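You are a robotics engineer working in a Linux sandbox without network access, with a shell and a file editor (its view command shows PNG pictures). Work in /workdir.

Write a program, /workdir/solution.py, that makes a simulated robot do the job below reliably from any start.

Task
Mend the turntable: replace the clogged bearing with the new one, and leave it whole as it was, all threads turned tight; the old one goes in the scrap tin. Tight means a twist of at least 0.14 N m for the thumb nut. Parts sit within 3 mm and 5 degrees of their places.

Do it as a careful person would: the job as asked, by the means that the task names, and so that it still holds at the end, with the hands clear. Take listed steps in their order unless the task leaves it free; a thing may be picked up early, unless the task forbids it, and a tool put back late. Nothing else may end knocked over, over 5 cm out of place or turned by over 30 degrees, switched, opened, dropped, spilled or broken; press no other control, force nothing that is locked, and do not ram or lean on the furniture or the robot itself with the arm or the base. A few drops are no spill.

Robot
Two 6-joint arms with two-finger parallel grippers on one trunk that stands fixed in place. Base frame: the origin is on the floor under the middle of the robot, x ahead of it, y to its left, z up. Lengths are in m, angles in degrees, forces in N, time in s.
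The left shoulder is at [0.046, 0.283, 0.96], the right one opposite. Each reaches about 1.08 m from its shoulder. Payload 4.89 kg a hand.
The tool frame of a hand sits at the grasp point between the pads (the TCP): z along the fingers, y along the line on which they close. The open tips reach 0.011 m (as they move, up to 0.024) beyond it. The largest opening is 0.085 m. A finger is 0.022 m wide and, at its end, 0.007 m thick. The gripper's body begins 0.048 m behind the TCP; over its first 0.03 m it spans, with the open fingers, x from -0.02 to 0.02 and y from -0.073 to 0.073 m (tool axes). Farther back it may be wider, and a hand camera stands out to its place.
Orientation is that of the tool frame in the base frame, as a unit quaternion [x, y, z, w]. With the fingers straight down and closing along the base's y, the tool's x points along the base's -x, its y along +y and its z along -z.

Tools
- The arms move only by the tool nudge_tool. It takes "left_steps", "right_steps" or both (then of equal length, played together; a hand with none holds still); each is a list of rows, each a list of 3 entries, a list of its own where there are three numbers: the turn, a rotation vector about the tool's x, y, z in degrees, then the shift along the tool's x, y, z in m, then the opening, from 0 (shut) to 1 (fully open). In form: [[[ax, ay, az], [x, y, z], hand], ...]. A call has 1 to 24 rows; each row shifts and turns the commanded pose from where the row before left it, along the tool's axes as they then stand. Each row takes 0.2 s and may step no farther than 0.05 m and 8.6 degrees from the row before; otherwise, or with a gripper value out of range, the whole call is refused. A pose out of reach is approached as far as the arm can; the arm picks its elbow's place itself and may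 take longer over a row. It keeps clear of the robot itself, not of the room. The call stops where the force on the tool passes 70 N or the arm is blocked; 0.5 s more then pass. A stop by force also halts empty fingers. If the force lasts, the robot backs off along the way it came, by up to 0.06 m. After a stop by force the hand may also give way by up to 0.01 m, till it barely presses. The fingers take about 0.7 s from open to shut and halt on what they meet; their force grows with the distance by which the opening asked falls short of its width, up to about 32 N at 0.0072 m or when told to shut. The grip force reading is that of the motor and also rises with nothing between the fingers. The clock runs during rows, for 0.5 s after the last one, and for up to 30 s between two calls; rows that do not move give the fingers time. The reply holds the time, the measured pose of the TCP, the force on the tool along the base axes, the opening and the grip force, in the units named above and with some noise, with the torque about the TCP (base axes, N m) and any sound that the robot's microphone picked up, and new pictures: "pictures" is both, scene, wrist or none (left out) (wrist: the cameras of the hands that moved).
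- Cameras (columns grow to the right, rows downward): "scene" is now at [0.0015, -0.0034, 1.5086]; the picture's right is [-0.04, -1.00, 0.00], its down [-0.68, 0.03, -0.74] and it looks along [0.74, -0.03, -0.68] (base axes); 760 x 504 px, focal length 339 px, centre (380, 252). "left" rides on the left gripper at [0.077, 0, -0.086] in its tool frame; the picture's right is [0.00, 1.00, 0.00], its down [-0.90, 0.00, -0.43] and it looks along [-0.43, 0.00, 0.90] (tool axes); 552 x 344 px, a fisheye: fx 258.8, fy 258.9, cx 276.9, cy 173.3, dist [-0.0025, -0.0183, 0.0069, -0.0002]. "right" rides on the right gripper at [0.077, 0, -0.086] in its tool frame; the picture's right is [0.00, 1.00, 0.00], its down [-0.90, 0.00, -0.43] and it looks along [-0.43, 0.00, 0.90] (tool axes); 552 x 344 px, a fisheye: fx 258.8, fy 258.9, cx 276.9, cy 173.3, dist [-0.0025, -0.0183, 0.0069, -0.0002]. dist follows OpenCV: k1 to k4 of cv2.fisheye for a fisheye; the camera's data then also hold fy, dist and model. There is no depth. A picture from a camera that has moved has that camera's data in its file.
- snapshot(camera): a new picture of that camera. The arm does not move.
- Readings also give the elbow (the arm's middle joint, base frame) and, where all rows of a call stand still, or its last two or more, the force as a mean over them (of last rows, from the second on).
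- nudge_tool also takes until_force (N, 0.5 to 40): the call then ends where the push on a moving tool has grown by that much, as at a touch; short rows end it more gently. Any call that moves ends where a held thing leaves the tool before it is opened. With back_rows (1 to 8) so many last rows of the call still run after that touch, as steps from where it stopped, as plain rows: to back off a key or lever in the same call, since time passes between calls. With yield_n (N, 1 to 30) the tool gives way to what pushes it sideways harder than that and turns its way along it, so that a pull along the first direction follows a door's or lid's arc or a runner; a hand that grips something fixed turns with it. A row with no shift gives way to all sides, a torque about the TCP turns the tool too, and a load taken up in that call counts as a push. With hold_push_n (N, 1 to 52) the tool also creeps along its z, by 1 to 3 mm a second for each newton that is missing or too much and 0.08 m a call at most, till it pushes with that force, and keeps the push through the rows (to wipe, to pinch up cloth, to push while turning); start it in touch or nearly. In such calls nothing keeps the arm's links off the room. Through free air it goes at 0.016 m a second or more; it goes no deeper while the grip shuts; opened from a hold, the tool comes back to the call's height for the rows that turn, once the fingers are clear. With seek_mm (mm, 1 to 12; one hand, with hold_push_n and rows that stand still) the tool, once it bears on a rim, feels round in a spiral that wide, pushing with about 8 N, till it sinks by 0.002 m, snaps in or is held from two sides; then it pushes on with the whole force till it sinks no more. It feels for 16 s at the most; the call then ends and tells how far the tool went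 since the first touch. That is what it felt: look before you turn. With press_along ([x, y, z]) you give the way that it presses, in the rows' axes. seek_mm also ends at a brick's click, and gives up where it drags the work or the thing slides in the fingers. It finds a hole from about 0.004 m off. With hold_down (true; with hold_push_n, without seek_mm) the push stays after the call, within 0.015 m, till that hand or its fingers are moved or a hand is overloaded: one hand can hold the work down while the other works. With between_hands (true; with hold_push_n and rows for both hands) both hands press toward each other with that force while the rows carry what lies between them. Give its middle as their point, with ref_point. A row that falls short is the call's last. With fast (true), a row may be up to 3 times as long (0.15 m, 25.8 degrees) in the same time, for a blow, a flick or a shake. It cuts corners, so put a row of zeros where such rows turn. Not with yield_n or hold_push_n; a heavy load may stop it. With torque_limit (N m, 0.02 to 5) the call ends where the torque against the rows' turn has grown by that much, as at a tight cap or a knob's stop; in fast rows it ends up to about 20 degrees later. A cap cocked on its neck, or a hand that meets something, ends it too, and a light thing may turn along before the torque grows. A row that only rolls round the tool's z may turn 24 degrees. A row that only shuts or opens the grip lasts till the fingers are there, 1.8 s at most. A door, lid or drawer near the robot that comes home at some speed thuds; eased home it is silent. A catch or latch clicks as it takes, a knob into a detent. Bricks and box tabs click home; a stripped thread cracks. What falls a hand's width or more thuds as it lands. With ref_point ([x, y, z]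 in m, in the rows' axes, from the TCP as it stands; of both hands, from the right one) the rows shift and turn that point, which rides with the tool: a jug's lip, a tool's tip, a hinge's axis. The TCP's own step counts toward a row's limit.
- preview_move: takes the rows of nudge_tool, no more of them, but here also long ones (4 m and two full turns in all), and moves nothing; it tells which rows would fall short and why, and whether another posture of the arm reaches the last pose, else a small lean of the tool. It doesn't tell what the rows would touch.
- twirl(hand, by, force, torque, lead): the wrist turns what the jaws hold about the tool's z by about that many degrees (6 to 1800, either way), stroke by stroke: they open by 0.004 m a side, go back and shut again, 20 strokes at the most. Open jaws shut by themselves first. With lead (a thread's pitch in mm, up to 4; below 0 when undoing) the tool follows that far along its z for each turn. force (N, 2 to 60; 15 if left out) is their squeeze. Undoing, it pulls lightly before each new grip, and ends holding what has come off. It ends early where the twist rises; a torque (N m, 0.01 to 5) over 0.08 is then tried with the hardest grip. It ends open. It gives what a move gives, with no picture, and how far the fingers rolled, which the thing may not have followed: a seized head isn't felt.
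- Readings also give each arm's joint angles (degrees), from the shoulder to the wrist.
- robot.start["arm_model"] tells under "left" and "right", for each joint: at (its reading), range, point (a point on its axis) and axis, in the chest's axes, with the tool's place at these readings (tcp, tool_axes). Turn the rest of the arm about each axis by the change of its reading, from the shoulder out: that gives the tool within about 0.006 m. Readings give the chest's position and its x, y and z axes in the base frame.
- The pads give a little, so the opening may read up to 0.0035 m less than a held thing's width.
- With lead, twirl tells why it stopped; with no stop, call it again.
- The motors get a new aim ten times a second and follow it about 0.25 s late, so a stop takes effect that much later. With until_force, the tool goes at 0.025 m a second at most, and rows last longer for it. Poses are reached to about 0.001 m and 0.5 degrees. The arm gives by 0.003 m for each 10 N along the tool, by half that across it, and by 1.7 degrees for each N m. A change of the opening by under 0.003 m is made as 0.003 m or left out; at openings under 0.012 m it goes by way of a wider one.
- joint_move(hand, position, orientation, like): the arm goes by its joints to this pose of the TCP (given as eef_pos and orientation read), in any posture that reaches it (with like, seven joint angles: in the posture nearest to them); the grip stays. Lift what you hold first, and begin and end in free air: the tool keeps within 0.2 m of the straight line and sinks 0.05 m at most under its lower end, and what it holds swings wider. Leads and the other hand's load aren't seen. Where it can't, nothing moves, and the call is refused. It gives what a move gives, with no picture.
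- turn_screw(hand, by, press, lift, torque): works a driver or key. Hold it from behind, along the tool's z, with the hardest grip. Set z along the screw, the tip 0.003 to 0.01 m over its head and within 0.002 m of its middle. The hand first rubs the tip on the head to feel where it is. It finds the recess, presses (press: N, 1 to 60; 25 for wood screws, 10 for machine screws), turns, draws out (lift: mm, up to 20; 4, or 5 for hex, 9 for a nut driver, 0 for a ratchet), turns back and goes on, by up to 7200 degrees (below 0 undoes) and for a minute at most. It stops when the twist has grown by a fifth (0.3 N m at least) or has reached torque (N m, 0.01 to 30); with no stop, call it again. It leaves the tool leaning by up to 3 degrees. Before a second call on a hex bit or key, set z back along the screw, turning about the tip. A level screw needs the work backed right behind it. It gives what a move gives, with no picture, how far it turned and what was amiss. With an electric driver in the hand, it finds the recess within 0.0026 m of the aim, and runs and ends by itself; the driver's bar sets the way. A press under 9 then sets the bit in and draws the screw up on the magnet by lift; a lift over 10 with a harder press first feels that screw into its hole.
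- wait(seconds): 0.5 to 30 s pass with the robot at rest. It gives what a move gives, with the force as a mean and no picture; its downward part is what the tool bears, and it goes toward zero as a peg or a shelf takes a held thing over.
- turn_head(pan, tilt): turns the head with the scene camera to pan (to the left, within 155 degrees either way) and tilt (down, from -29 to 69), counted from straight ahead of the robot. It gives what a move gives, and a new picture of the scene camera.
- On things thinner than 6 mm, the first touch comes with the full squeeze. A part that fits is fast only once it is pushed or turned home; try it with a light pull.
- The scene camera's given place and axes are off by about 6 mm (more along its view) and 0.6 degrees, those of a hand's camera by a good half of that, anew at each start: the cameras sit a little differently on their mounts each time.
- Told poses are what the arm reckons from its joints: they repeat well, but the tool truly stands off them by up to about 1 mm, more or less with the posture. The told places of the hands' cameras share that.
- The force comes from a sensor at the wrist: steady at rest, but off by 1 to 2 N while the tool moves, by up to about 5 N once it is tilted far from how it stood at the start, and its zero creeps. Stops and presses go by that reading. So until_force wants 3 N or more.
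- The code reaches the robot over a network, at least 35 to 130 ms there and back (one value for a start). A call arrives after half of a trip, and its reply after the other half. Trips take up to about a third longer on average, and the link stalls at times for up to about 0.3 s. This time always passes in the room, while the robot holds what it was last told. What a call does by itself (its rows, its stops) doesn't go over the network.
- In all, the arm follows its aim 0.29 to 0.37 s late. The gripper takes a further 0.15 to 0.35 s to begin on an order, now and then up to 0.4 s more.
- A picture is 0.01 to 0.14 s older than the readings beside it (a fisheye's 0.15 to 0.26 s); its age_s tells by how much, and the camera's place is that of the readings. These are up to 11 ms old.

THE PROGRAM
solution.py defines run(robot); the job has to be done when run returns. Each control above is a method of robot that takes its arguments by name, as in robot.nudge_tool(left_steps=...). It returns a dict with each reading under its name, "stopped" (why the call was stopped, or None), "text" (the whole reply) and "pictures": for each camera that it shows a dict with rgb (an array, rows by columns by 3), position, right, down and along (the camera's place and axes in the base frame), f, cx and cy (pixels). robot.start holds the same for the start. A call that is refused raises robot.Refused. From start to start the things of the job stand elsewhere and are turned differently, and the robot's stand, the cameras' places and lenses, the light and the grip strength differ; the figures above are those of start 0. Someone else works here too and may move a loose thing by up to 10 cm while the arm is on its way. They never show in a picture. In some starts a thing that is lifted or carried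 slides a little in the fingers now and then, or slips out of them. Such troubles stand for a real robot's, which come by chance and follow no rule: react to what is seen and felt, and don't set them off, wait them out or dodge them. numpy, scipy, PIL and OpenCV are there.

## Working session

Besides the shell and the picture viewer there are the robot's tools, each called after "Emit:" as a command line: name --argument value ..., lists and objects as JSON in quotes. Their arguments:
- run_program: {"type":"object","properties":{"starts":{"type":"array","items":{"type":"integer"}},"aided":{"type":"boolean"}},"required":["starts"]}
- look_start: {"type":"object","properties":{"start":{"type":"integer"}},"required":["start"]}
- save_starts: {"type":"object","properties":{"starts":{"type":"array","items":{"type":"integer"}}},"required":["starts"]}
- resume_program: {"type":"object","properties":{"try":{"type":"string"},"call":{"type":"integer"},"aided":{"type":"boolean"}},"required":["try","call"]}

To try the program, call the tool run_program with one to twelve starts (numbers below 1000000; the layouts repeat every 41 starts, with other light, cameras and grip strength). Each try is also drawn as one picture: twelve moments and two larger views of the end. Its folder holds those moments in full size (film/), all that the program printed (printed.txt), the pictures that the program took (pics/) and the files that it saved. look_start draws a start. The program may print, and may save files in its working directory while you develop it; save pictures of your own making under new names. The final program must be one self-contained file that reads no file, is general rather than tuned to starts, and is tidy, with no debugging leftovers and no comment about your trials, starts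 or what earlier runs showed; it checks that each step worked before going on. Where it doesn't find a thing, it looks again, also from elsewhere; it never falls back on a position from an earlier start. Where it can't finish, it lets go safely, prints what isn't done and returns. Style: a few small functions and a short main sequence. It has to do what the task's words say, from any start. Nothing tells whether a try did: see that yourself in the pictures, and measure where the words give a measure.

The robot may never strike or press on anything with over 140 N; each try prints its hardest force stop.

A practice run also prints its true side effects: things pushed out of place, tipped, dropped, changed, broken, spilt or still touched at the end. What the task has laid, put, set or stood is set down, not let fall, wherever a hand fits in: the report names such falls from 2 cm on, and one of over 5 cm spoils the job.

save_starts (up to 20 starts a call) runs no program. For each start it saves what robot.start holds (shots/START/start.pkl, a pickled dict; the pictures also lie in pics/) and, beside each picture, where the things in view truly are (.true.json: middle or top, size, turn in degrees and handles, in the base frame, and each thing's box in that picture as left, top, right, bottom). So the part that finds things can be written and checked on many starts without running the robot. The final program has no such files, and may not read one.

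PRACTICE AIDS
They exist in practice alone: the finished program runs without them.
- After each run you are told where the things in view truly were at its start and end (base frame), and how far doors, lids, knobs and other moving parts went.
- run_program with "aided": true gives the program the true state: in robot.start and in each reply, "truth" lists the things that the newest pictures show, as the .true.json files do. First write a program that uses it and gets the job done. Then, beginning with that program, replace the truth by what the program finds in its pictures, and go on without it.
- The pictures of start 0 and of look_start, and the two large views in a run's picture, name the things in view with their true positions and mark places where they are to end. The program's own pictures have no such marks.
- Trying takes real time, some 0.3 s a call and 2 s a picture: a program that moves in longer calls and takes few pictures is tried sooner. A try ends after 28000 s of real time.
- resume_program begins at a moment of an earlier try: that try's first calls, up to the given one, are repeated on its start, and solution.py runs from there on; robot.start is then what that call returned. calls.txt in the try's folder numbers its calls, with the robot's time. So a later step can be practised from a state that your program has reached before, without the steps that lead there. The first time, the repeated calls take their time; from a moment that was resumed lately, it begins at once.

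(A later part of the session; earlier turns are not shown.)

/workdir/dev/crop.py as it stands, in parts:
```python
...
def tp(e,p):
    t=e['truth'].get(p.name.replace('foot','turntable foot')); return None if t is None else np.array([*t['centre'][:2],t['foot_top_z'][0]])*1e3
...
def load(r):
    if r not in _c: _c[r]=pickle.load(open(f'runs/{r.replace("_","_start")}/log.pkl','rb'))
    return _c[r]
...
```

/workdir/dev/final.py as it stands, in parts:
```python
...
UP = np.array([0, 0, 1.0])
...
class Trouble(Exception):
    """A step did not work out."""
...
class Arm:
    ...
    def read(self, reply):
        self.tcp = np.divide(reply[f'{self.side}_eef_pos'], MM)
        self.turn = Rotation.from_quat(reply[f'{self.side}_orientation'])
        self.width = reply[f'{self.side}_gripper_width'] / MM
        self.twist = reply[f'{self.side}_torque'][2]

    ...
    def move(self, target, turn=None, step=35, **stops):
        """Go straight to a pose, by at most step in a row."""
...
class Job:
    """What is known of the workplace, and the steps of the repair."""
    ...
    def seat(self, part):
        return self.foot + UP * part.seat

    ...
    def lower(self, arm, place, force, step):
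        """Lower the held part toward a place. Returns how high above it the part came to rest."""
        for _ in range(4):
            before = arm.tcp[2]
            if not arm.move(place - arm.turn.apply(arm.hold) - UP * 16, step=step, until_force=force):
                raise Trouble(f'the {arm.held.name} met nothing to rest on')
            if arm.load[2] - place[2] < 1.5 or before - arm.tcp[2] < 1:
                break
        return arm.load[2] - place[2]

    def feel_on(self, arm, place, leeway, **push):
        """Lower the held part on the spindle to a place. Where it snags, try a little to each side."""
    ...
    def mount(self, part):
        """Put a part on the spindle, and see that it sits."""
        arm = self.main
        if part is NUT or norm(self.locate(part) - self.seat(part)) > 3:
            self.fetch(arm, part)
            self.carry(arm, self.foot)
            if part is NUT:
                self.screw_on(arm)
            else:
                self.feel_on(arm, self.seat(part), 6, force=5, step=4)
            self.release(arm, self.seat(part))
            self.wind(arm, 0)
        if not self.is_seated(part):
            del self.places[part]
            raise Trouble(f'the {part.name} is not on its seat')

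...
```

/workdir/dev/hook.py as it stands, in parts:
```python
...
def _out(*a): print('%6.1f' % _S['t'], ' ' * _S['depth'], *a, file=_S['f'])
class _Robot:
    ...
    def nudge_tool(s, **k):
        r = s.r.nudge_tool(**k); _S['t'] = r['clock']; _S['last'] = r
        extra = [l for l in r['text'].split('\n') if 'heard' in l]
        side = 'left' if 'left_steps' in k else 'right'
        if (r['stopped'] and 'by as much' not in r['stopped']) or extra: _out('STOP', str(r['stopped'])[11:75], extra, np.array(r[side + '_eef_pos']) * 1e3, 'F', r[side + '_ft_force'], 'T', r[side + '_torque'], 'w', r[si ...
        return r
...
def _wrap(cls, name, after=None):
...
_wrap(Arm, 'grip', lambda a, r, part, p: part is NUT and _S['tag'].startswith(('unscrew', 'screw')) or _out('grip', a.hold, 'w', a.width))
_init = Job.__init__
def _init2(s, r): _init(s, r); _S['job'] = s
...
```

Emit:
run_program --starts '[82,83,84,85,86,87,88,89,90,91,92,93]' --aided true

```text
start 82: the program ran to its end; ended at 677 s after 454 calls; force stops 0; side effects: none; picture: runs/021_start82/film.png
truly, at the start (base frame, m): new bearing middle [0.735, 0.195, 0.756], turned -139.0 degrees; ringed plate middle [0.815, 0.0, 0.81], turned -90.0 degrees; cork chuck middle [0.815, 0.0, 0.822], turned -90.0 degrees; thumb nut middle [0.815, 0.0, 0.851], turned -90.0 degrees; scrap tin top [0.835, -0.24, 0.754], turned -90.0 degrees; scrap tin middle [0.835, -0.24, 0.762], turned -90.0 degrees
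truly, at the end (base frame, m): ringed plate middle [0.815, 0.0, 0.81], turned -90.0 degrees; cork chuck middle [0.815, 0.0, 0.822], turned -90.0 degrees; thumb nut middle [0.815, 0.0, 0.851], turned 157.0 degrees; clogged bearing middle [0.838, -0.239, 0.76], turned -119.0 degrees; scrap tin top [0.835, -0.24, 0.754], turned -90.0 degrees; scrap tin middle [0.835, -0.24, 0.762], turned -90.0 degrees
Trouble: the ringed plate slipped out of the fingers.
The turntable is mended.

start 83: the program ran to its end; ended at 731 s after 461 calls; force stops 0; side effects: none; picture: runs/021_start83/film.png
truly, at the start (base frame, m): new bearing middle [0.893, 0.27, 0.756], turned 137.0 degrees; ringed plate middle [0.865, 0.1, 0.81], turned -90.0 degrees; cork chuck middle [0.865, 0.1, 0.822], turned -90.0 degrees; thumb nut middle [0.865, 0.1, 0.851], turned -90.0 degrees; scrap tin top [0.885, -0.14, 0.754], turned -90.0 degrees; scrap tin middle [0.885, -0.14, 0.762], turned -90.0 degrees
truly, at the end (base frame, m): ringed plate middle [0.864, 0.1, 0.81], turned -91.0 degrees; cork chuck middle [0.864, 0.099, 0.822], turned -90.0 degrees; thumb nut middle [0.865, 0.1, 0.851], turned 152.0 degrees; clogged bearing middle [0.887, -0.14, 0.76], turned -132.0 degrees; scrap tin top [0.885, -0.14, 0.754], turned -90.0 degrees
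The turntable is mended.

start 84: the program ran to its end; ended at 735 s after 468 calls; force stops 0; side effects: none; picture: runs/021_start84/film.png
truly, at the start (base frame, m): new bearing middle [0.824, 0.232, 0.756], turned -21.0 degrees; ringed plate middle [0.865, 0.05, 0.81], turned -90.0 degrees; cork chuck middle [0.865, 0.05, 0.822], turned -90.0 degrees; thumb nut middle [0.865, 0.05, 0.851], turned -90.0 degrees; scrap tin top [0.885, -0.19, 0.754], turned -90.0 degrees
truly, at the end (base frame, m): ringed plate middle [0.864, 0.05, 0.81], turned -91.0 degrees; cork chuck middle [0.864, 0.05, 0.822], turned -90.0 degrees; thumb nut middle [0.864, 0.05, 0.851], turned 151.0 degrees; clogged bearing middle [0.889, -0.191, 0.76], turned -110.0 degrees; scrap tin top [0.885, -0.19, 0.754], turned -90.0 degrees
The turntable is mended.

start 85: the program ran to its end; ended at 705 s after 455 calls; force stops 0; side effects: none; picture: runs/021_start85/film.png
truly, at the start (base frame, m): new bearing middle [0.77, 0.266, 0.756], turned 122.0 degrees; ringed plate middle [0.815, 0.0, 0.81], turned -90.0 degrees; cork chuck middle [0.815, 0.0, 0.822], turned -90.0 degrees; thumb nut middle [0.815, 0.0, 0.851], turned -90.0 degrees; scrap tin top [0.835, -0.24, 0.754], turned -90.0 degrees; scrap tin middle [0.835, -0.24, 0.762], turned -90.0 degrees; turntable foot middle [0.815, 0.0, 0.802], turned -90.0 degrees; repair ware board middle [0.795, 0.0, 0.745], turned -90.0 degrees
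truly, at the end (base frame, m): ringed plate middle [0.816, 0.0, 0.81], turned -90.0 degrees; cork chuck middle [0.816, 0.0, 0.822], turned -90.0 degrees; thumb nut middle [0.815, 0.0, 0.851], turned 154.0 degrees; clogged bearing middle [0.839, -0.24, 0.76], turned -119.0 degrees; scrap tin top [0.835, -0.24, 0.754], turned -90.0 degrees; scrap tin middle [0.835, -0.24, 0.762], turned -90.0 degrees
Trouble: the new bearing slipped out of the fingers.
The turntable is mended.

start 86: the program ran to its end; ended at 652 s after 438 calls; force stops 0; side effects: none; picture: runs/021_start86/film.png
truly, at the start (base frame, m): new bearing middle [0.818, 0.231, 0.756], turned 142.0 degrees; ringed plate middle [0.815, 0.0, 0.81], turned -90.0 degrees; cork chuck middle [0.815, 0.0, 0.822], turned -90.0 degrees; thumb nut middle [0.815, 0.0, 0.851], turned -90.0 degrees; scrap tin top [0.835, -0.24, 0.754], turned -90.0 degrees; scrap tin middle [0.835, -0.24, 0.762], turned -90.0 degrees; turntable foot middle [0.815, 0.0, 0.802], turned -90.0 degrees; repair ware board middle [0.795, 0.0, 0.745], turned -90.0 degrees
truly, at the end (base frame, m): ringed plate middle [0.814, 0.0, 0.81], turned -90.0 degrees; cork chuck middle [0.815, 0.0, 0.822], turned -90.0 degrees; thumb nut middle [0.815, 0.0, 0.851], turned 154.0 degrees; clogged bearing middle [0.84, -0.239, 0.76], turned -119.0 degrees; scrap tin top [0.835, -0.24, 0.754], turned -90.0 degrees; scrap tin middle [0.835, -0.24, 0.762], turned -90.0 degrees
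The turntable is mended.

start 87: the program ran to its end; ended at 689 s after 438 calls; force stops 0; side effects: none; picture: runs/021_start87/film.png
truly, at the start (base frame, m): new bearing middle [0.741, 0.119, 0.756], turned -53.0 degrees; ringed plate middle [0.815, -0.05, 0.81], turned -90.0 degrees; cork chuck middle [0.815, -0.05, 0.822], turned -90.0 degrees; thumb nut middle [0.815, -0.05, 0.851], turned -90.0 degrees; scrap tin top [0.835, -0.29, 0.754], turned -90.0 degrees
truly, at the end (base frame, m): ringed plate middle [0.815, -0.05, 0.81], turned -97.0 degrees; cork chuck middle [0.815, -0.05, 0.822], turned -90.0 degrees; thumb nut middle [0.815, -0.05, 0.851], turned 158.0 degrees; clogged bearing middle [0.839, -0.29, 0.76], turned -116.0 degrees; scrap tin top [0.835, -0.29, 0.754], turned -90.0 degrees; scrap tin middle [0.835, -0.29, 0.762], turned -90.0 degrees
Trouble: the ringed plate is not as it was.
The turntable is mended.

start 88: the program ran to its end; ended at 777 s after 487 calls; force stops 0; side effects: none; picture: runs/021_start88/film.png
truly, at the start (base frame, m): new bearing middle [0.786, 0.283, 0.756], turned -97.0 degrees; ringed plate middle [0.865, 0.05, 0.81], turned -90.0 degrees; cork chuck middle [0.865, 0.05, 0.822], turned -90.0 degrees; thumb nut middle [0.865, 0.05, 0.851], turned -90.0 degrees; scrap tin top [0.885, -0.19, 0.754], turned -90.0 degrees; scrap tin middle [0.885, -0.19, 0.762], turned -90.0 degrees; turntable foot middle [0.865, 0.05, 0.802], turned -90.0 degrees; repair ware board middle [0.845, 0.05, 0.745], turned -90.0 degrees
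truly, at the end (base frame, m): ringed plate middle [0.864, 0.052, 0.81], turned -90.0 degrees; cork chuck middle [0.864, 0.052, 0.822], turned -90.0 degrees; thumb nut middle [0.864, 0.052, 0.851], turned 154.0 degrees; clogged bearing middle [0.886, -0.186, 0.76], turned -161.0 degrees; scrap tin top [0.885, -0.19, 0.754], turned -90.0 degrees
Trouble: the new bearing slipped out of the fingers.
The turntable is mended.

start 89: the program ran to its end; ended at 669 s after 437 calls; force stops 0; side effects: none; picture: runs/021_start89/film.png
truly, at the start (base frame, m): new bearing middle [0.865, 0.31, 0.756], turned -141.0 degrees; ringed plate middle [0.815, 0.05, 0.81], turned -90.0 degrees; cork chuck middle [0.815, 0.05, 0.822], turned -90.0 degrees; thumb nut middle [0.815, 0.05, 0.851], turned -90.0 degrees; scrap tin top [0.835, -0.19, 0.754], turned -90.0 degrees; scrap tin middle [0.835, -0.19, 0.762], turned -90.0 degrees
truly, at the end (base frame, m): ringed plate middle [0.815, 0.049, 0.81], turned -90.0 degrees; cork chuck middle [0.815, 0.049, 0.822], turned -90.0 degrees; thumb nut middle [0.815, 0.05, 0.851], turned 153.0 degrees; clogged bearing middle [0.837, -0.189, 0.76], turned -122.0 degrees; scrap tin top [0.835, -0.19, 0.754], turned -90.0 degrees; scrap tin middle [0.835, -0.19, 0.762], turned -90.0 degrees
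The turntable is mended.

start 90: the program ran to its end; ended at 728 s after 439 calls; force stops 0; side effects: none; picture: runs/021_start90/film.png
truly, at the start (base frame, m): new bearing middle [0.851, 0.327, 0.756], turned 50.0 degrees; ringed plate middle [0.815, 0.1, 0.81], turned -90.0 degrees; cork chuck middle [0.815, 0.1, 0.822], turned -90.0 degrees; thumb nut middle [0.815, 0.1, 0.851], turned -90.0 degrees; scrap tin top [0.835, -0.14, 0.754], turned -90.0 degrees; turntable foot middle [0.815, 0.1, 0.802], turned -90.0 degrees; repair ware board middle [0.795, 0.1, 0.745], turned -90.0 degrees; scrap tin middle [0.835, -0.14, 0.762], turned -90.0 degrees
truly, at the end (base frame, m): ringed plate middle [0.814, 0.1, 0.81], turned -91.0 degrees; cork chuck middle [0.814, 0.099, 0.822], turned -91.0 degrees; thumb nut middle [0.815, 0.1, 0.851], turned 143.0 degrees; clogged bearing middle [0.839, -0.14, 0.76], turned -104.0 degrees; scrap tin top [0.835, -0.14, 0.754], turned -90.0 degrees
The turntable is mended.

start 91: the program ran to its end; ended at 667 s after 427 calls; force stops 0; side effects: none; picture: runs/021_start91/film.png
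truly, at the start (base frame, m): new bearing middle [0.885, 0.192, 0.756], turned 76.0 degrees; ringed plate middle [0.815, 0.05, 0.81], turned -90.0 degrees; cork chuck middle [0.815, 0.05, 0.822], turned -90.0 degrees; thumb nut middle [0.815, 0.05, 0.851], turned -90.0 degrees; scrap tin top [0.835, -0.19, 0.754], turned -90.0 degrees; turntable foot middle [0.815, 0.05, 0.802], turned -90.0 degrees; repair ware board middle [0.795, 0.05, 0.745], turned -90.0 degrees; scrap tin middle [0.835, -0.19, 0.762], turned -90.0 degrees
truly, at the end (base frame, m): ringed plate middle [0.814, 0.05, 0.81], turned -90.0 degrees; cork chuck middle [0.814, 0.05, 0.822], turned -90.0 degrees; thumb nut middle [0.815, 0.05, 0.851], turned 154.0 degrees; clogged bearing middle [0.838, -0.189, 0.76], turned -123.0 degrees; scrap tin top [0.835, -0.19, 0.754], turned -90.0 degrees; scrap tin middle [0.835, -0.19, 0.762], turned -90.0 degrees
The turntable is mended.

start 92: the program ran to its end; ended at 722 s after 444 calls; force stops 0; side effects: none; picture: runs/021_start92/film.png
truly, at the start (base frame, m): new bearing middle [0.749, 0.209, 0.756], turned 95.0 degrees; ringed plate middle [0.815, 0.05, 0.81], turned -90.0 degrees; cork chuck middle [0.815, 0.05, 0.822], turned -90.0 degrees; thumb nut middle [0.815, 0.05, 0.851], turned -90.0 degrees; scrap tin top [0.835, -0.19, 0.754], turned -90.0 degrees; scrap tin middle [0.835, -0.19, 0.762], turned -90.0 degrees; turntable foot middle [0.815, 0.05, 0.802], turned -90.0 degrees
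truly, at the end (base frame, m): ringed plate middle [0.815, 0.05, 0.81], turned -90.0 degrees; cork chuck middle [0.814, 0.049, 0.822], turned -90.0 degrees; thumb nut middle [0.815, 0.05, 0.851], turned 156.0 degrees; clogged bearing middle [0.84, -0.189, 0.76], turned -122.0 degrees; scrap tin top [0.835, -0.19, 0.754], turned -90.0 degrees; scrap tin middle [0.835, -0.19, 0.762], turned -90.0 degrees
The turntable is mended.

start 93: the program ran to its end; ended at 659 s after 437 calls; force stops 0; side effects: none; picture: runs/021_start93/film.png
truly, at the start (base frame, m): new bearing middle [0.814, 0.249, 0.756], turned -17.0 degrees; ringed plate middle [0.815, 0.0, 0.81], turned -90.0 degrees; cork chuck middle [0.815, 0.0, 0.822], turned -90.0 degrees; thumb nut middle [0.815, 0.0, 0.851], turned -90.0 degrees; scrap tin top [0.835, -0.24, 0.754], turned -90.0 degrees
truly, at the end (base frame, m): ringed plate middle [0.815, -0.001, 0.81], turned -90.0 degrees; cork chuck middle [0.814, -0.001, 0.822], turned -90.0 degrees; thumb nut middle [0.815, 0.0, 0.851], turned 152.0 degrees; clogged bearing middle [0.838, -0.239, 0.76], turned -119.0 degrees; scrap tin top [0.835, -0.24, 0.754], turned -90.0 degrees; scrap tin middle [0.835, -0.24, 0.762], turned -90.0 degrees
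The turntable is mended.
```

```bash
cd /workdir; grep -v 'spot.*None\|inspect' runs/021_start88/out.txt | cut -c1-150 | sed -n '1,200p' | awk '{print}' | tail -95; python3 - <<'E'
import sys; sys.path.insert(0,'dev')
from crop import *
L=load('021_88'); p=None
for i,e in enumerate(L):
    t=tp(e,F.FOOT)
    if t is not None and (p is None or (t!=p).any()): print(i,e['t'],e['tag'],t); p=t
E
```

```text
 254.6  park ringed plate
 254.6   pick left ringed plate
 259.7    spot 22 ringed plate 25 [864.9  50.1 795. ] err [-0.1  0.1  0. ] 0
 264.1    spot 23 ringed plate 5 [864.7  50.1 795. ] err [-0.3  0.1  0. ] 0
 266.5    grip [ 0.2  0.  32.6] w 39.6
 267.5    hold 24 [ 0.2  0.  32.6] seen [ 0.4  0.  32. ] err [-0.4 -0.1  0. ] 0
 274.9   put_down left [760.9 -85.9 750. ]
 282.9    lowered 13.1 off [ 0.7 -0.6]
 289.4  foot [864.6  50.1 750. ] err [-0.4  0.1  0. ] None
 289.4  search dust cover 3
 309.8  foot [864.9  50.3 750. ] err [-0.1  0.3  0. ] None
 309.8  spot 29 clogged bearing 3 [865.   49.8 780. ] err [-0.  -0.2  0. ] 0
 309.8  scrap clogged bearing
 318.5   park clogged bearing right
 318.5    pick left clogged bearing
 331.1     spot 31 clogged bearing 25 [865.   49.6 780. ] err [-0.  -0.4  0. ] 0
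 335.2     spot 32 clogged bearing 5 [865.4  49.6 780. ] err [ 0.4 -0.4  0. ] 0
 337.6     grip [ 0.   0.  27.2] w 41.5
 338.5     hold 33 [ 0.   0.  27.2] seen [ 0.2  0.1 26.7] err [ 0.3 -0.4  0. ] 0
 345.9    put_down left [720.9  34.1 750. ]
 353.4     lowered 0.0 off [ 0.2 -0.3]
 357.2   pick right clogged bearing
 371.7    spot 34 clogged bearing 25 [721.7  33.6 750. ] err [ 0.7 -0.4  0. ] 0
 376.0    spot 35 clogged bearing 5 [721.7  33.6 750. ] err [ 0.7 -0.4  0. ] 0
 381.7    grip [-1.  -0.  27.9] w 41.300000000000004
 382.6    hold 36 [-1.  -0.  27.9] seen [-1.5  0.2 28.3] err [ 0.6 -0.4  0. ] 0
 395.3   put_down right [ 886.9 -187.7  754. ]
 403.1    lowered 0.0 off [-0.4  0.6]
 410.9   spot 38 clogged bearing 35 [ 886.4 -187.7  754. ] err [ 0.4 -0.7  0. ] 0
 419.3  foot [864.9  49.9 750. ] err [-0.1 -0.1  0. ] None
 419.3  mount new bearing
 419.3   pick left new bearing
 428.8    spot 40 new bearing 25 [785.9 282.8 750. ] err [-0.1 -0.2  0. ] 0
 433.1    spot 41 new bearing 5 [786.2 282.9 750. ] err [ 0.2 -0.1  0. ] 0
 438.8    grip [-0.6  0.  27.8] w 42.0
 439.7    hold 42 [-0.6  0.  27.8] seen [ 0.6  0.3 26.6] err [ 0.2 -0.6  0. ] 0
 447.6    STOP row 9 (left hand): the held thing left the tool; the commanded p ['heard: thud'] [785.2 282.7 894.1] F [0.1, -0.4, -0.4] T [0.04, -0.02
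 447.6    TROUBLE the new bearing slipped out of the fingers
 447.6  make_safe
 452.8  foot [864.6  50.1 750. ] err [-0.4  0.1  0. ] None
 452.8  mount new bearing
 452.8   search new bearing
 457.6    spot 44 new bearing 450 [779.3 279.3 750. ] err [-0.7  0.3  0. ] 0
 457.6   pick left new bearing
 467.0    spot 45 new bearing 25 [779.6 278.3 750. ] err [-0.4 -0.7  0. ] 0
 471.3    spot 46 new bearing 5 [780.1 278.1 750. ] err [ 0.1 -0.9  0. ] 0
 477.0    grip [ 0.3  0.  27.7] w 41.5
 477.9    hold 47 [ 0.3  0.  27.7] seen [ 1.4  0.  26.6] err [ 1.1 -0.3  0. ] 0
 489.0   hold 48 [ 0.3  0.  27.7] seen [ 0.8  0.1 27.2] err [ 0.4 -0.5  0.5] 0
 499.8   lowered 30.1 off [0.2 0.1]
 501.9   hold 49 [ 0.3  0.  27.7] seen [ 0.   0.2 27.6] err [ 0.7 -0.   0.7] 1
 508.1   lowered 26.7 off [ 0.4 -0.5]
 510.2   hold 50 [-1.1  0.  28.7] seen [ 0.  -0.3 28. ] err [ 1.7 -0.9 -1.2] 0
 517.7   lowered -1.1 off [-0.5 -0.2]
 523.3   foot [863.7  51.6 750. ] err [0.7 0.6 0. ] None
 523.3   spot 51 new bearing 3 [863.5  51.6 780. ] err [ 0.5 -0.4  0. ] 0
 523.3  mount ringed plate
 523.3   pick left ringed plate
 530.0    spot 52 ringed plate 25 [761.4 -86.3 763. ] err [ 0.4 -0.3  0. ] 0
 534.3    spot 53 ringed plate 5 [761.5 -86.6 763. ] err [ 0.5 -0.6  0. ] 0
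 539.5    grip [ 0.2 -0.  31.9] w 39.6
 540.4    hold 54 [ 0.2 -0.  31.9] seen [ 0.2 -0.1 31.2] err [-0.3 -0.2  0. ] 0
 551.1   hold 55 [ 0.2 -0.  31.9] seen [ 0.6 -0.2 31.5] err [ 0.4 -0.4  0.5] 0
 560.1   lowered 0.2 off [-0.1  0.1]
 565.4   foot [863.7  51.6 750. ] err [0.7 0.6 0. ] None
 565.4   spot 56 ringed plate 3 [863.  52. 795.] err [ 0. -0.  0.] 0
 567.8  foot [863.7  51.6 750. ] err [0.7 0.6 0. ] None
 567.8  search dust cover 3
 583.2  mount cork chuck
 583.2   pick left cork chuck
 592.6    spot 61 cork chuck 25 [792.7 173.4 750. ] err [-0.3  0.4  0. ] 0
 596.9    spot 62 cork chuck 5 [792.7 173.3 750. ] err [-0.3  0.3  0. ] 0
 600.3    grip [ 0.2  0.  36.9] w 55.699999999999996
 601.3    hold 63 [ 0.2  0.  36.9] seen [ 0.5 -0.1 36.3] err [-0.3  0.2  0. ] 0
 611.9   hold 64 [ 0.2  0.  36.9] seen [ 0.4 -0.  36.3] err [ 0.5 -0.5  0.2] 0
 616.3   lowered -0.0 off [ 0.  -0.1]
 621.4   foot [863.7  51.6 750. ] err [0.7 0.6 0. ] None
 621.4   spot 65 cork chuck 3 [863.6  51.8 803. ] err [-0.4 -0.2  0. ] 0
 621.4  mount thumb nut
 621.4   pick left thumb nut
 628.8    spot 66 thumb nut 25 [744.9 102.8 750. ] err [-0.1 -0.2  0. ] 0
 633.0    spot 67 thumb nut 5 [745.1 102.7 750. ] err [ 0.1 -0.3  0. ] 0
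 637.6    grip [-0.2 -0.  26.1] w 31.7
 638.5    hold 68 [-0.2 -0.  26.1] seen [-0.1 -0.1 26.4] err [ 0.2 -0.2  0. ] 0
 648.0   screw_on left
 651.1    hold 69 [-0.2 -0.  26.1] seen [-0.6 -0.2 26.6] err [-0.5  0.4 -0.1] 0
 654.9    lowered 0.1 off [-0.6 -0.1]
 755.6    STOP row 5 (left hand): the torque grew by the amount asked; the comm [] [863.5  51.5 869.8] F [0.6, 0.2, 0.5] T [0.0, 0.04, -0.13] w 0.0317
 755.6     tighten left
 760.9      grip [-0.2 -0.  26.1] w 31.7
 766.5    twist 0.22
 772.5   foot [863.7  51.6 750. ] err [-0.3 -0.4  0. ] None
 772.5   spot 70 thumb nut 3 [863.7  51.4 843.6] err [-0.3 -0.6 -0.4] 0
 772.5  make_safe
 776.5  END
0 8.4 survey  [865.  50. 750.]
50 510.2 pick new bearing [864.  50. 750.]
51 523.3 inspect  [863.  51. 750.]
70 772.5 inspect  [864.  52. 750.]
```

```bash
cd /workdir; awk '$2>488 && $2<503' runs/021_start88/calls.txt | tr '\n' ';'; cat > solution.py <<'E'
import numpy as np
from scipy.spatial.transform import Rotation
def show(t,r): print(t, r['stopped'] and r['stopped'][11:18], np.round(np.array(r['left_eef_pos'])*1e3,1), r['left_ft_force'], r['left_torque'], np.round(Rotation.from_quat(r['left_orientation']).apply([0,0,1])[:2]*57.3,2))
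def run(robot):
    r=robot.start; show('start',r); z=[0,0,0]
    r=robot.nudge_tool(left_steps=[[z,z,0]]*2); show('still',r)
    while r['left_eef_pos'][2]>0.812:
        r=robot.nudge_tool(left_steps=[[z,[0,0,0.004],0],[z,z,0],[z,z,0]]); show('step',r)
        if r['left_ft_force'][2]>15: break
E
```

```text
300 488.1 s nudge_tool;301 489.0 s nudge_tool;302 489.1 s snapshot;303 490.3 s nudge_tool;304 491.4 s nudge_tool;305 492.6 s nudge_tool;306 494.9 s nudge_tool;307 496.4 s nudge_tool;308 498.5 s nudge_tool;309 499.8 s nudge_tool;310 500.9 s nudge_tool;311 501.9 s nudge_tool;312 502.0 s snapshot;
```

Emit:
resume_program --try "021_start88" --call 305

```text
start 88: the program ran to its end; ended at 522 s after 22 calls; force stops 0; side effects: chuck bearing is still touched; picture: runs/022_start88/film.png
truly, at the start (base frame, m): new bearing middle [0.786, 0.283, 0.756], turned -97.0 degrees; ringed plate middle [0.865, 0.05, 0.81], turned -90.0 degrees; cork chuck middle [0.865, 0.05, 0.822], turned -90.0 degrees; thumb nut middle [0.865, 0.05, 0.851], turned -90.0 degrees; scrap tin top [0.885, -0.19, 0.754], turned -90.0 degrees; scrap tin middle [0.885, -0.19, 0.762], turned -90.0 degrees; turntable foot middle [0.865, 0.05, 0.802], turned -90.0 degrees; repair ware board middle [0.845, 0.05, 0.745], turned -90.0 degrees
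truly, at the end (base frame, m): new bearing middle [0.864, 0.05, 0.789], turned -110.0 degrees; ringed plate middle [0.762, -0.087, 0.778], turned -101.0 degrees; cork chuck middle [0.793, 0.173, 0.769], turned -84.0 degrees; thumb nut middle [0.745, 0.103, 0.757], turned -2.0 degrees; clogged bearing middle [0.886, -0.187, 0.76], turned -161.0 degrees; scrap tin top [0.885, -0.19, 0.754], turned -90.0 degrees; turntable foot middle [0.864, 0.05, 0.802], turned -90.0 degrees; repair ware board middle [0.845, 0.05, 0.745], turned -90.0 degrees; scrap tin middle [0.885, -0.19, 0.762], turned -90.0 degrees; turntable leaflet middle [1.17, 0.074, 0.873], turned -100.0 degrees
start None [863.9  50.  894.8] [-0.3, -0.1, -0.8] [0.0, -0.06, 0.01] [-0.15  0.38]
still None [863.9  49.9 894.6] [0.3, 0.0, -0.7] [-0.03, 0.02, 0.01] [-0.15  0.38]
step None [864.  50. 890.] [0.9, -0.3, -0.3] [0.01, 0.11, 0.01] [-0.15  0.38]
step None [864.1  50.  886.6] [0.2, -0.5, -0.4] [0.04, 0.0, 0.01] [-0.15  0.38]
step None [864.1  50.2 882.8] [0.1, 0.0, -0.4] [-0.03, 0.01, -0.02] [-0.15  0.38]
step None [864.2  50.  878.2] [0.3, -0.1, -0.5] [-0.01, 0.02, 0.01] [-0.15  0.38]
step None [864.3  50.1 874.7] [0.4, -0.5, -0.2] [0.07, 0.03, -0.01] [-0.15  0.38]
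step None [864.5  50.1 870. ] [0.3, 0.1, -0.1] [-0.03, 0.03, 0.01] [-0.15  0.38]
step None [864.9  49.7 868.4] [2.9, -0.3, 2.7] [-0.07, -0.05, 0.01] [0.07 0.34]
step None [865.   50.  862.8] [3.9, -0.1, 0.7] [-0.05, -0.08, 0.02] [0.07 0.34]
step None [865.   49.8 858.8] [4.5, -1.1, 0.8] [0.03, -0.1, 0.03] [0.07 0.34]
step None [865.1  49.9 854.4] [4.5, -0.8, 0.1] [-0.02, -0.12, 0.01] [-0.04  0.36]
step None [865.   49.9 850.8] [3.7, -0.3, 0.7] [0.0, -0.04, 0.0] [0.07 0.34]
step None [864.9  49.8 847.1] [3.8, -0.4, 0.9] [0.01, -0.04, 0.01] [0.07 0.34]
step None [865.   49.8 843. ] [4.2, -0.4, 0.7] [0.0, -0.11, 0.01] [0.07 0.34]
step None [865.   49.9 839.1] [4.8, -0.6, 0.0] [-0.04, -0.07, 0.0] [0.07 0.34]
step None [864.8  49.9 834.8] [4.1, -0.4, 0.1] [-0.04, -0.04, -0.02] [0.07 0.34]
step None [864.8  50.  830.8] [4.2, -0.5, 0.3] [-0.01, -0.01, 0.01] [0.07 0.34]
step None [864.7  50.  826.8] [4.6, -1.1, -0.2] [0.06, -0.04, -0.02] [-0.04  0.36]
step None [864.8  49.8 822.5] [4.4, -0.7, -0.2] [-0.02, -0.07, 0.02] [-0.04  0.36]
step None [864.8  49.9 818.1] [4.2, -0.4, 0.4] [-0.05, -0.07, 0.03] [-0.04  0.36]
step None [864.6  49.9 814.7] [4.6, -0.6, 0.2] [0.0, -0.01, 0.0] [0.07 0.34]
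step None [864.7  49.8 810.8] [5.0, -0.4, 1.1] [-0.07, -0.03, 0.02] [0.07 0.34]
```

```bash
cd /workdir; python3 - <<'E'
s=open('dev/final.py').read()
def rep(a,b,n=1):
    global s
    assert s.count(a)==n,(a,s.count(a)); s=s.replace(a,b)
rep('''        for _ in range(4):
            before = arm.tcp[2]
            if not arm.move(place - arm.turn.apply(arm.hold) - UP * 16, step=step, until_force=force):
                raise Trouble(f'the {arm.held.name} met nothing to rest on')
            if arm.load[2] - place[2] < 1.5 or before - arm.tcp[2] < 1:
                break
''','''        target = place - arm.turn.apply(arm.hold) - UP * 16
        for _ in range(8):
            before = arm.tcp[2]
            if not arm.move(target, step=step, until_force=force):
                raise Trouble(f'the {arm.held.name} met nothing to rest on')
            if arm.load[2] - place[2] < 1.5 or before - arm.tcp[2] < 1:
                break
            target[:2] = arm.tcp[:2]  # after a first touch, go the way that the spindle guides
''')
rep("self.feel_on(arm, self.seat(part), 6, force=5, step=4)","self.feel_on(arm, self.seat(part), 6, force=6, step=4)")
open('dev/final.py','w').write(s)
h=open('dev/hook.py').read()
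h=h.replace("_init = Job.__init__","_wrap(Arm, 'settle', lambda a, r, t: _out('settled', (a.tcp - t)[:2]))\n_init = Job.__init__")
open('dev/hook.py','w').write(h)
E
cat dev/final.py dev/hook.py > solution.py
```

```text
(no output)
```

Emit:
run_program --starts '[94,95,96,97,98,99,100,101,129,124,125,128]' --aided true

```text
start 94: the program ran to its end; ended at 690 s after 453 calls; force stops 0; side effects: none; picture: runs/023_start94/film.png
truly, at the start (base frame, m): new bearing middle [0.835, 0.237, 0.756], turned -109.0 degrees; ringed plate middle [0.815, 0.0, 0.81], turned -90.0 degrees; cork chuck middle [0.815, 0.0, 0.822], turned -90.0 degrees; thumb nut middle [0.815, 0.0, 0.851], turned -90.0 degrees; scrap tin top [0.835, -0.24, 0.754], turned -90.0 degrees; scrap tin middle [0.835, -0.24, 0.762], turned -90.0 degrees
truly, at the end (base frame, m): ringed plate middle [0.815, 0.0, 0.81], turned -91.0 degrees; cork chuck middle [0.815, 0.001, 0.822], turned -90.0 degrees; thumb nut middle [0.815, 0.001, 0.851], turned 159.0 degrees; clogged bearing middle [0.837, -0.239, 0.76], turned -119.0 degrees; scrap tin top [0.835, -0.24, 0.754], turned -90.0 degrees; scrap tin middle [0.835, -0.24, 0.762], turned -90.0 degrees
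The turntable is mended.

start 95: the program ran to its end; ended at 771 s after 488 calls; force stops 0; side effects: none; picture: runs/023_start95/film.png
truly, at the start (base frame, m): new bearing middle [0.862, 0.226, 0.756], turned -73.0 degrees; ringed plate middle [0.815, 0.0, 0.81], turned -90.0 degrees; cork chuck middle [0.815, 0.0, 0.822], turned -90.0 degrees; thumb nut middle [0.815, 0.0, 0.851], turned -90.0 degrees; scrap tin top [0.835, -0.24, 0.754], turned -90.0 degrees; scrap tin middle [0.835, -0.24, 0.762], turned -90.0 degrees
truly, at the end (base frame, m): ringed plate middle [0.815, 0.001, 0.81], turned -90.0 degrees; cork chuck middle [0.814, 0.001, 0.822], turned -90.0 degrees; thumb nut middle [0.815, 0.0, 0.851], turned 155.0 degrees; clogged bearing middle [0.838, -0.238, 0.76], turned -119.0 degrees; scrap tin top [0.835, -0.24, 0.754], turned -90.0 degrees; scrap tin middle [0.835, -0.24, 0.762], turned -90.0 degrees
Trouble: the new bearing slipped out of the fingers.
Trouble: the new bearing slipped out of the fingers.
The turntable is mended.

start 96: the program ran to its end; ended at 705 s after 433 calls; force stops 0; side effects: none; picture: runs/023_start96/film.png
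truly, at the start (base frame, m): new bearing middle [0.902, 0.311, 0.756], turned -125.0 degrees; ringed plate middle [0.815, 0.05, 0.81], turned -90.0 degrees; cork chuck middle [0.815, 0.05, 0.822], turned -90.0 degrees; thumb nut middle [0.815, 0.05, 0.851], turned -90.0 degrees; scrap tin top [0.835, -0.19, 0.754], turned -90.0 degrees; scrap tin middle [0.835, -0.19, 0.762], turned -90.0 degrees
truly, at the end (base frame, m): ringed plate middle [0.815, 0.05, 0.81], turned -90.0 degrees; cork chuck middle [0.815, 0.05, 0.822], turned -81.0 degrees; thumb nut middle [0.815, 0.05, 0.851], turned 148.0 degrees; clogged bearing middle [0.838, -0.189, 0.76], turned -122.0 degrees; scrap tin top [0.835, -0.19, 0.754], turned -90.0 degrees; scrap tin middle [0.835, -0.19, 0.762], turned -90.0 degrees
Trouble: the cork chuck is not as it was.
The turntable is mended.

start 97: the program ran to its end; ended at 705 s after 435 calls; force stops 0; side effects: none; picture: runs/023_start97/film.png
truly, at the start (base frame, m): new bearing middle [0.874, 0.289, 0.756], turned 108.0 degrees; ringed plate middle [0.815, 0.1, 0.81], turned -90.0 degrees; cork chuck middle [0.815, 0.1, 0.822], turned -90.0 degrees; thumb nut middle [0.815, 0.1, 0.851], turned -90.0 degrees; scrap tin top [0.835, -0.14, 0.754], turned -90.0 degrees; turntable foot middle [0.815, 0.1, 0.802], turned -90.0 degrees; repair ware board middle [0.795, 0.1, 0.745], turned -90.0 degrees; scrap tin middle [0.835, -0.14, 0.762], turned -90.0 degrees
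truly, at the end (base frame, m): ringed plate middle [0.814, 0.1, 0.81], turned -90.0 degrees; cork chuck middle [0.815, 0.1, 0.822], turned -90.0 degrees; thumb nut middle [0.815, 0.1, 0.851], turned 150.0 degrees; clogged bearing middle [0.837, -0.14, 0.76], turned -101.0 degrees; scrap tin top [0.835, -0.14, 0.754], turned -90.0 degrees
The turntable is mended.

start 98: the program ran to its end; ended at 706 s after 441 calls; force stops 0; side effects: none; picture: runs/023_start98/film.png
truly, at the start (base frame, m): new bearing middle [0.881, 0.366, 0.756], turned 69.0 degrees; ringed plate middle [0.815, 0.1, 0.81], turned -90.0 degrees; cork chuck middle [0.815, 0.1, 0.822], turned -90.0 degrees; thumb nut middle [0.815, 0.1, 0.851], turned -90.0 degrees; scrap tin top [0.835, -0.14, 0.754], turned -90.0 degrees; turntable foot middle [0.815, 0.1, 0.802], turned -90.0 degrees; repair ware board middle [0.795, 0.1, 0.745], turned -90.0 degrees; scrap tin middle [0.835, -0.14, 0.762], turned -90.0 degrees
truly, at the end (base frame, m): ringed plate middle [0.814, 0.099, 0.81], turned -90.0 degrees; cork chuck middle [0.814, 0.1, 0.822], turned -90.0 degrees; thumb nut middle [0.815, 0.1, 0.851], turned 148.0 degrees; clogged bearing middle [0.838, -0.141, 0.76], turned -101.0 degrees; scrap tin top [0.835, -0.14, 0.754], turned -90.0 degrees
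The turntable is mended.

start 99: the program ran to its end; ended at 705 s after 448 calls; force stops 0; side effects: none; picture: runs/023_start99/film.png
truly, at the start (base frame, m): new bearing middle [0.821, 0.379, 0.756], turned 83.0 degrees; ringed plate middle [0.865, 0.1, 0.81], turned -90.0 degrees; cork chuck middle [0.865, 0.1, 0.822], turned -90.0 degrees; thumb nut middle [0.865, 0.1, 0.851], turned -90.0 degrees; scrap tin top [0.885, -0.14, 0.754], turned -90.0 degrees; scrap tin middle [0.885, -0.14, 0.762], turned -90.0 degrees
truly, at the end (base frame, m): ringed plate middle [0.864, 0.1, 0.81], turned -90.0 degrees; cork chuck middle [0.864, 0.099, 0.822], turned -91.0 degrees; thumb nut middle [0.864, 0.1, 0.851], turned 148.0 degrees; clogged bearing middle [0.887, -0.138, 0.76], turned -132.0 degrees; scrap tin top [0.885, -0.14, 0.754], turned -90.0 degrees
The turntable is mended.

start 100: the program ran to its end; ended at 739 s after 484 calls; force stops 0; side effects: none; picture: runs/023_start100/film.png
truly, at the start (base frame, m): new bearing middle [0.753, 0.206, 0.756], turned 63.0 degrees; ringed plate middle [0.815, -0.05, 0.81], turned -90.0 degrees; cork chuck middle [0.815, -0.05, 0.822], turned -90.0 degrees; thumb nut middle [0.815, -0.05, 0.851], turned -90.0 degrees; scrap tin top [0.835, -0.29, 0.754], turned -90.0 degrees; scrap tin middle [0.835, -0.29, 0.762], turned -90.0 degrees
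truly, at the end (base frame, m): ringed plate middle [0.815, -0.05, 0.81], turned -87.0 degrees; cork chuck middle [0.814, -0.049, 0.822], turned -85.0 degrees; thumb nut middle [0.815, -0.05, 0.851], turned 157.0 degrees; clogged bearing middle [0.838, -0.289, 0.76], turned -115.0 degrees; scrap tin top [0.835, -0.29, 0.754], turned -90.0 degrees; scrap tin middle [0.835, -0.29, 0.762], turned -90.0 degrees
The turntable is mended.

start 101: the program ran to its end; ended at 747 s after 465 calls; force stops 0; side effects: none; picture: runs/023_start101/film.png
truly, at the start (base frame, m): new bearing middle [0.873, 0.188, 0.756], turned -72.0 degrees; ringed plate middle [0.815, 0.05, 0.81], turned -90.0 degrees; cork chuck middle [0.815, 0.05, 0.822], turned -90.0 degrees; thumb nut middle [0.815, 0.05, 0.851], turned -90.0 degrees; scrap tin top [0.835, -0.19, 0.754], turned -90.0 degrees; scrap tin middle [0.835, -0.19, 0.762], turned -90.0 degrees; repair ware board middle [0.795, 0.05, 0.745], turned -90.0 degrees; turntable foot middle [0.815, 0.05, 0.802], turned -90.0 degrees
truly, at the end (base frame, m): ringed plate middle [0.815, 0.05, 0.81], turned -90.0 degrees; cork chuck middle [0.814, 0.05, 0.822], turned -90.0 degrees; thumb nut middle [0.815, 0.05, 0.851], turned 149.0 degrees; clogged bearing middle [0.838, -0.189, 0.76], turned -122.0 degrees; scrap tin top [0.835, -0.19, 0.754], turned -90.0 degrees; scrap tin middle [0.835, -0.19, 0.762], turned -90.0 degrees
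The turntable is mended.

start 129: the program ran to its end; ended at 784 s after 478 calls; force stops 0; side effects: none; picture: runs/023_start129/film.png
truly, at the start (base frame, m): new bearing middle [0.786, 0.283, 0.756], turned -97.0 degrees; ringed plate middle [0.865, 0.05, 0.81], turned -90.0 degrees; cork chuck middle [0.865, 0.05, 0.822], turned -90.0 degrees; thumb nut middle [0.865, 0.05, 0.851], turned -90.0 degrees; scrap tin top [0.885, -0.19, 0.754], turned -90.0 degrees
truly, at the end (base frame, m): ringed plate middle [0.864, 0.05, 0.81], turned -90.0 degrees; cork chuck middle [0.865, 0.05, 0.822], turned -90.0 degrees; thumb nut middle [0.865, 0.05, 0.851], turned 146.0 degrees; clogged bearing middle [0.887, -0.187, 0.76], turned -160.0 degrees; scrap tin top [0.885, -0.19, 0.754], turned -90.0 degrees
The turntable is mended.

start 124: the program ran to its end; ended at 692 s after 448 calls; force stops 0; side effects: none; picture: runs/023_start124/film.png
truly, at the start (base frame, m): new bearing middle [0.893, 0.27, 0.756], turned 137.0 degrees; ringed plate middle [0.865, 0.1, 0.81], turned -90.0 degrees; cork chuck middle [0.865, 0.1, 0.822], turned -90.0 degrees; thumb nut middle [0.865, 0.1, 0.851], turned -90.0 degrees; scrap tin top [0.885, -0.14, 0.754], turned -90.0 degrees; turntable foot middle [0.865, 0.1, 0.802], turned -90.0 degrees; repair ware board middle [0.845, 0.1, 0.745], turned -90.0 degrees; scrap tin middle [0.885, -0.14, 0.762], turned -90.0 degrees
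truly, at the end (base frame, m): ringed plate middle [0.866, 0.1, 0.81], turned -91.0 degrees; cork chuck middle [0.865, 0.1, 0.822], turned -90.0 degrees; thumb nut middle [0.865, 0.1, 0.851], turned 146.0 degrees; clogged bearing middle [0.889, -0.138, 0.76], turned -132.0 degrees; scrap tin top [0.885, -0.14, 0.754], turned -90.0 degrees
The turntable is mended.

start 125: the program ran to its end; ended at 750 s after 440 calls; force stops 0; side effects: none; picture: runs/023_start125/film.png
truly, at the start (base frame, m): new bearing middle [0.824, 0.232, 0.756], turned -21.0 degrees; ringed plate middle [0.865, 0.05, 0.81], turned -90.0 degrees; cork chuck middle [0.865, 0.05, 0.822], turned -90.0 degrees; thumb nut middle [0.865, 0.05, 0.851], turned -90.0 degrees; scrap tin top [0.885, -0.19, 0.754], turned -90.0 degrees
truly, at the end (base frame, m): ringed plate middle [0.865, 0.05, 0.81], turned -90.0 degrees; cork chuck middle [0.865, 0.05, 0.822], turned -91.0 degrees; thumb nut middle [0.865, 0.05, 0.851], turned 158.0 degrees; clogged bearing middle [0.887, -0.19, 0.76], turned -110.0 degrees; scrap tin top [0.885, -0.19, 0.754], turned -90.0 degrees
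The turntable is mended.

start 128: the program ran to its end; ended at 640 s after 418 calls; force stops 0; side effects: none; picture: runs/023_start128/film.png
truly, at the start (base frame, m): new bearing middle [0.741, 0.119, 0.756], turned -53.0 degrees; ringed plate middle [0.815, -0.05, 0.81], turned -90.0 degrees; cork chuck middle [0.815, -0.05, 0.822], turned -90.0 degrees; thumb nut middle [0.815, -0.05, 0.851], turned -90.0 degrees; scrap tin top [0.835, -0.29, 0.754], turned -90.0 degrees; scrap tin middle [0.835, -0.29, 0.762], turned -90.0 degrees
truly, at the end (base frame, m): ringed plate middle [0.814, -0.05, 0.81], turned -90.0 degrees; cork chuck middle [0.814, -0.049, 0.822], turned -90.0 degrees; thumb nut middle [0.814, -0.05, 0.851], turned 155.0 degrees; clogged bearing middle [0.839, -0.288, 0.76], turned -116.0 degrees; scrap tin top [0.835, -0.29, 0.754], turned -90.0 degrees; scrap tin middle [0.835, -0.29, 0.762], turned -90.0 degrees
The turntable is mended.
```

```bash
cd /workdir; ls runs | tail -13 | tr '\n' ' '; echo; wc -l dev/final.py solution.py; diff <(cat dev/final.py dev/hook.py) solution.py && echo same; python3 - <<'E'
import re,glob,numpy as np
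S=[];Lw=[]
for f in sorted(glob.glob('runs/023_*/out.txt')):
    t=open(f).read()
    S+=[np.array(m.split(),float) for m in re.findall(r'settled \[(.*?)\]',t)]
    print(f.split('/')[1], 'lowered',re.findall(r'lowered (\S+)',t), re.findall(r'twist (\S+)',t), 'heard' in t and re.findall(r"heard: [^']*",t))
S=np.array(S); print(len(S),S.mean(0),np.percentile(np.hypot(*S.T),[50,90,99,100]))
E
```

```text
022_start88 023_start100 023_start101 023_start124 023_start125 023_start128 023_start129 023_start94 023_start95 023_start96 023_start97 023_start98 023_start99 
  841 dev/final.py
  899 solution.py
 1740 total
same
023_start100 lowered ['0.1', '0.3', '13.1', '-0.3', '0.0', '-2.3', '3.1', '0.3', '2.0', '-0.2', '0.1'] ['0.21'] False
023_start101 lowered ['-0.0', '-0.2', '0.1', '0.0', '0.0', '56.1', '-3.9', '-0.1', '-0.2', '-0.3', '0.0'] ['0.26'] False
023_start124 lowered ['-0.2', '-0.1', '12.8', '0.1', '0.0', '-0.0', '-0.1', '0.0', '0.3'] ['0.25'] False
023_start125 lowered ['-0.0', '0.2', '13.1', '-0.2', '-0.0', '-0.1', '0.1', '-0.3', '0.1'] ['0.22'] False
023_start128 lowered ['0.3', '-0.2', '12.9', '-0.0', '-0.2', '0.0', '-0.2', '0.1'] ['0.23'] False
023_start129 lowered ['0.1', '0.0', '0.4', '-0.0', '0.1', '-0.2', '-0.2', '-0.2', '0.5', '0.0', '-0.1'] ['0.26'] False
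023_start94 lowered ['-0.0', '0.1', '0.7', '-0.0', '0.3', '-0.1', '0.0', '-0.3', '-0.3', '0.1'] ['0.22'] False
023_start95 lowered ['0.2', '0.2', '0.1', '0.1', '0.1', '0.1', '-0.1', '-0.4', '0.0', '0.1'] ['0.22'] ['heard: thud']
023_start96 lowered ['0.2', '-0.1', '13.0', '0.1', '-0.3', '-0.1', '-0.1', '0.0'] ['0.24'] False
023_start97 lowered ['0.2', '-0.1', '12.8', '0.2', '-0.2', '-0.3', '-0.2', '-0.3', '0.0'] ['0.21'] False
023_start98 lowered ['-0.2', '0.1', '12.7', '0.2', '0.0', '-0.1', '0.0', '-0.1', '0.0'] ['0.25'] False
023_start99 lowered ['-0.3', '0.1', '12.8', '0.2', '0.3', '-0.1', '0.1', '-0.2', '0.1'] ['0.28'] False
362 [-0.03646409  0.03812155] [0.36055513 0.80622577 1.13480463 1.28062485]
```

```bash
cd /workdir; grep -B5 -A9 TROUBLE runs/023_start95/out.txt | cut -c1-190; grep -B5 -A9 TROUBLE runs/023_start96/out.txt | cut -c1-150; grep 'put_down' runs/023_start96/out.txt; grep -B4 -A10 TROUBLE runs/021_start87/out.txt | cut -c1-150;  grep 'put_down' runs/021_start87/out.txt
```

```text
 393.8    spot 38 new bearing 5 [863.  227.1 750.3] err [1.  1.1 0.3] 0
 393.8    settled [-0.1  0.3]
 395.9    grip [-0.3 -0.  26.4] w 42.0
 396.8    hold 39 [-0.3 -0.  26.4] seen [ 0.8  0.1 25.2] err [1.  1.3 0.3] 0
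 406.6   STOP row 8 (left hand): the held thing left the tool; the commanded p ['heard: thud'] [815.8   2.2 892.4] F [-0.4, 0.2, 0.3] T [-0.06, -0.05, 0.02] w 0.0
 406.6   TROUBLE the new bearing slipped out of the fingers
 406.6  make_safe
 408.1   inspect
 410.1  foot [815.5   1.1 750.3] err [0.5 1.1 0.3] None
 410.1  mount new bearing
 410.1   search new bearing
 414.8    spot 41 new bearing 4 None true [835. 155. 750.] 180
 414.8    spot 41 new bearing 450 [836.3 156.5 750.3] err [1.3 1.5 0.3] 180
 414.8   pick left new bearing
 423.6    spot 42 new bearing 25 [836.4 156.  750.3] err [1.4 1.  0.3] 180
 427.9    spot 43 new bearing 5 [836.4 155.8 750.3] err [1.4 0.8 0.3] 180
 427.9    settled [-0.1  0.1]
 429.9    grip [ 0. -0. 27.] w 41.2
 430.8    hold 44 [ 0. -0. 27.] seen [ 1.   0.1 25.7] err [1.4 0.9 0.3] 180
 437.4    STOP row 5 (left hand): the held thing left the tool; the commanded p [] [836.  155.8 838.3] F [-0.4, 0.4, 0.2] T [-0.07, -0.05, 0.01] w 0.0141
 437.4    TROUBLE the new bearing slipped out of the fingers
 437.4  make_safe
 440.8   inspect
 443.8  foot [815.6   1.2 750.3] err [0.6 1.2 0.3] None
 443.8  mount new bearing
 443.8   search new bearing
 449.6    spot 46 new bearing 4 None true [835. 155. 750.] 180
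 449.6    spot 46 new bearing 450 [835.5 155.8 750.3] err [0.5 0.8 0.3] 180
 449.6   pick left new bearing
 459.4    spot 47 new bearing 25 [836.2 155.9 750.3] err [1.2 0.9 0.3] 180
 480.6   spot 49 dust cover 70 None truth ?
 480.6  mount cork chuck
 480.6   pick left cork chuck
 489.5    spot 50 cork chuck 25 None true [712. -58. 750.] 0
 489.5    spot 50 cork chuck 25 None true [712. -58. 750.] 0
 489.5    TROUBLE the cork chuck is not as it was
 489.5  make_safe
 491.5   inspect
 494.5  foot [814.8  49.9 749.7] err [-0.2 -0.1 -0.3] None
 494.5  mount cork chuck
 494.5   search cork chuck
 499.2    spot 52 cork chuck 4 None true [712. -58. 750.] 0
 499.2    spot 52 cork chuck 450 [712.7 -58.5 749.7] err [ 0.7 -0.5 -0.3] 0
 499.2   pick left cork chuck
 508.7    spot 53 cork chuck 25 [712.  -58.4 749.7] err [ 0.  -0.4 -0.3] 0
 211.7   put_down left [698.9 109.8 749.7]
 245.9   put_down left [674.9  25.8 749.7]
 277.3   put_down left [762.9 213.8 749.7]
 350.5   put_down right [ 838.9 -189.2  753.7]
 444.5   pick left ringed plate
 451.2    spot 46 ringed plate 25 [867.5 113.9 750.2] err [ 0.5 -0.1  0.2] 0
 455.7    spot 47 ringed plate 5 None true [878. 209. 750.] 0
 455.7    spot 47 ringed plate 5 None true [878. 209. 750.] 0
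 455.7    TROUBLE the ringed plate is not as it was
 455.7  make_safe
 458.4   inspect
 461.1  foot [815.1 -49.8 750.2] err [0.1 0.2 0.2] None
 461.1  mount ringed plate
 461.1   search ringed plate
 465.7    spot 49 ringed plate 4 None true [878. 209. 750.] 0
 465.7    spot 49 ringed plate 450 [877.3 209.4 750.2] err [-0.7  0.4  0.2] 0
 465.7   pick left ringed plate
 474.6    spot 50 ringed plate 25 [877.9 209.3 750.2] err [-0.1  0.3  0.2] 0
 478.9    spot 51 ringed plate 5 [877.8 209.4 750.2] err [-0.2  0.4  0.2] 0
 199.5   put_down left [703.   18.  750.2]
 230.9   put_down left [675.  -66.  750.2]
 261.3   put_down left [867.  114.  750.2]
 295.5   put_down left [667.   86.  750.2]
 344.8   put_down right [ 838.1 -289.2  754.2]
```

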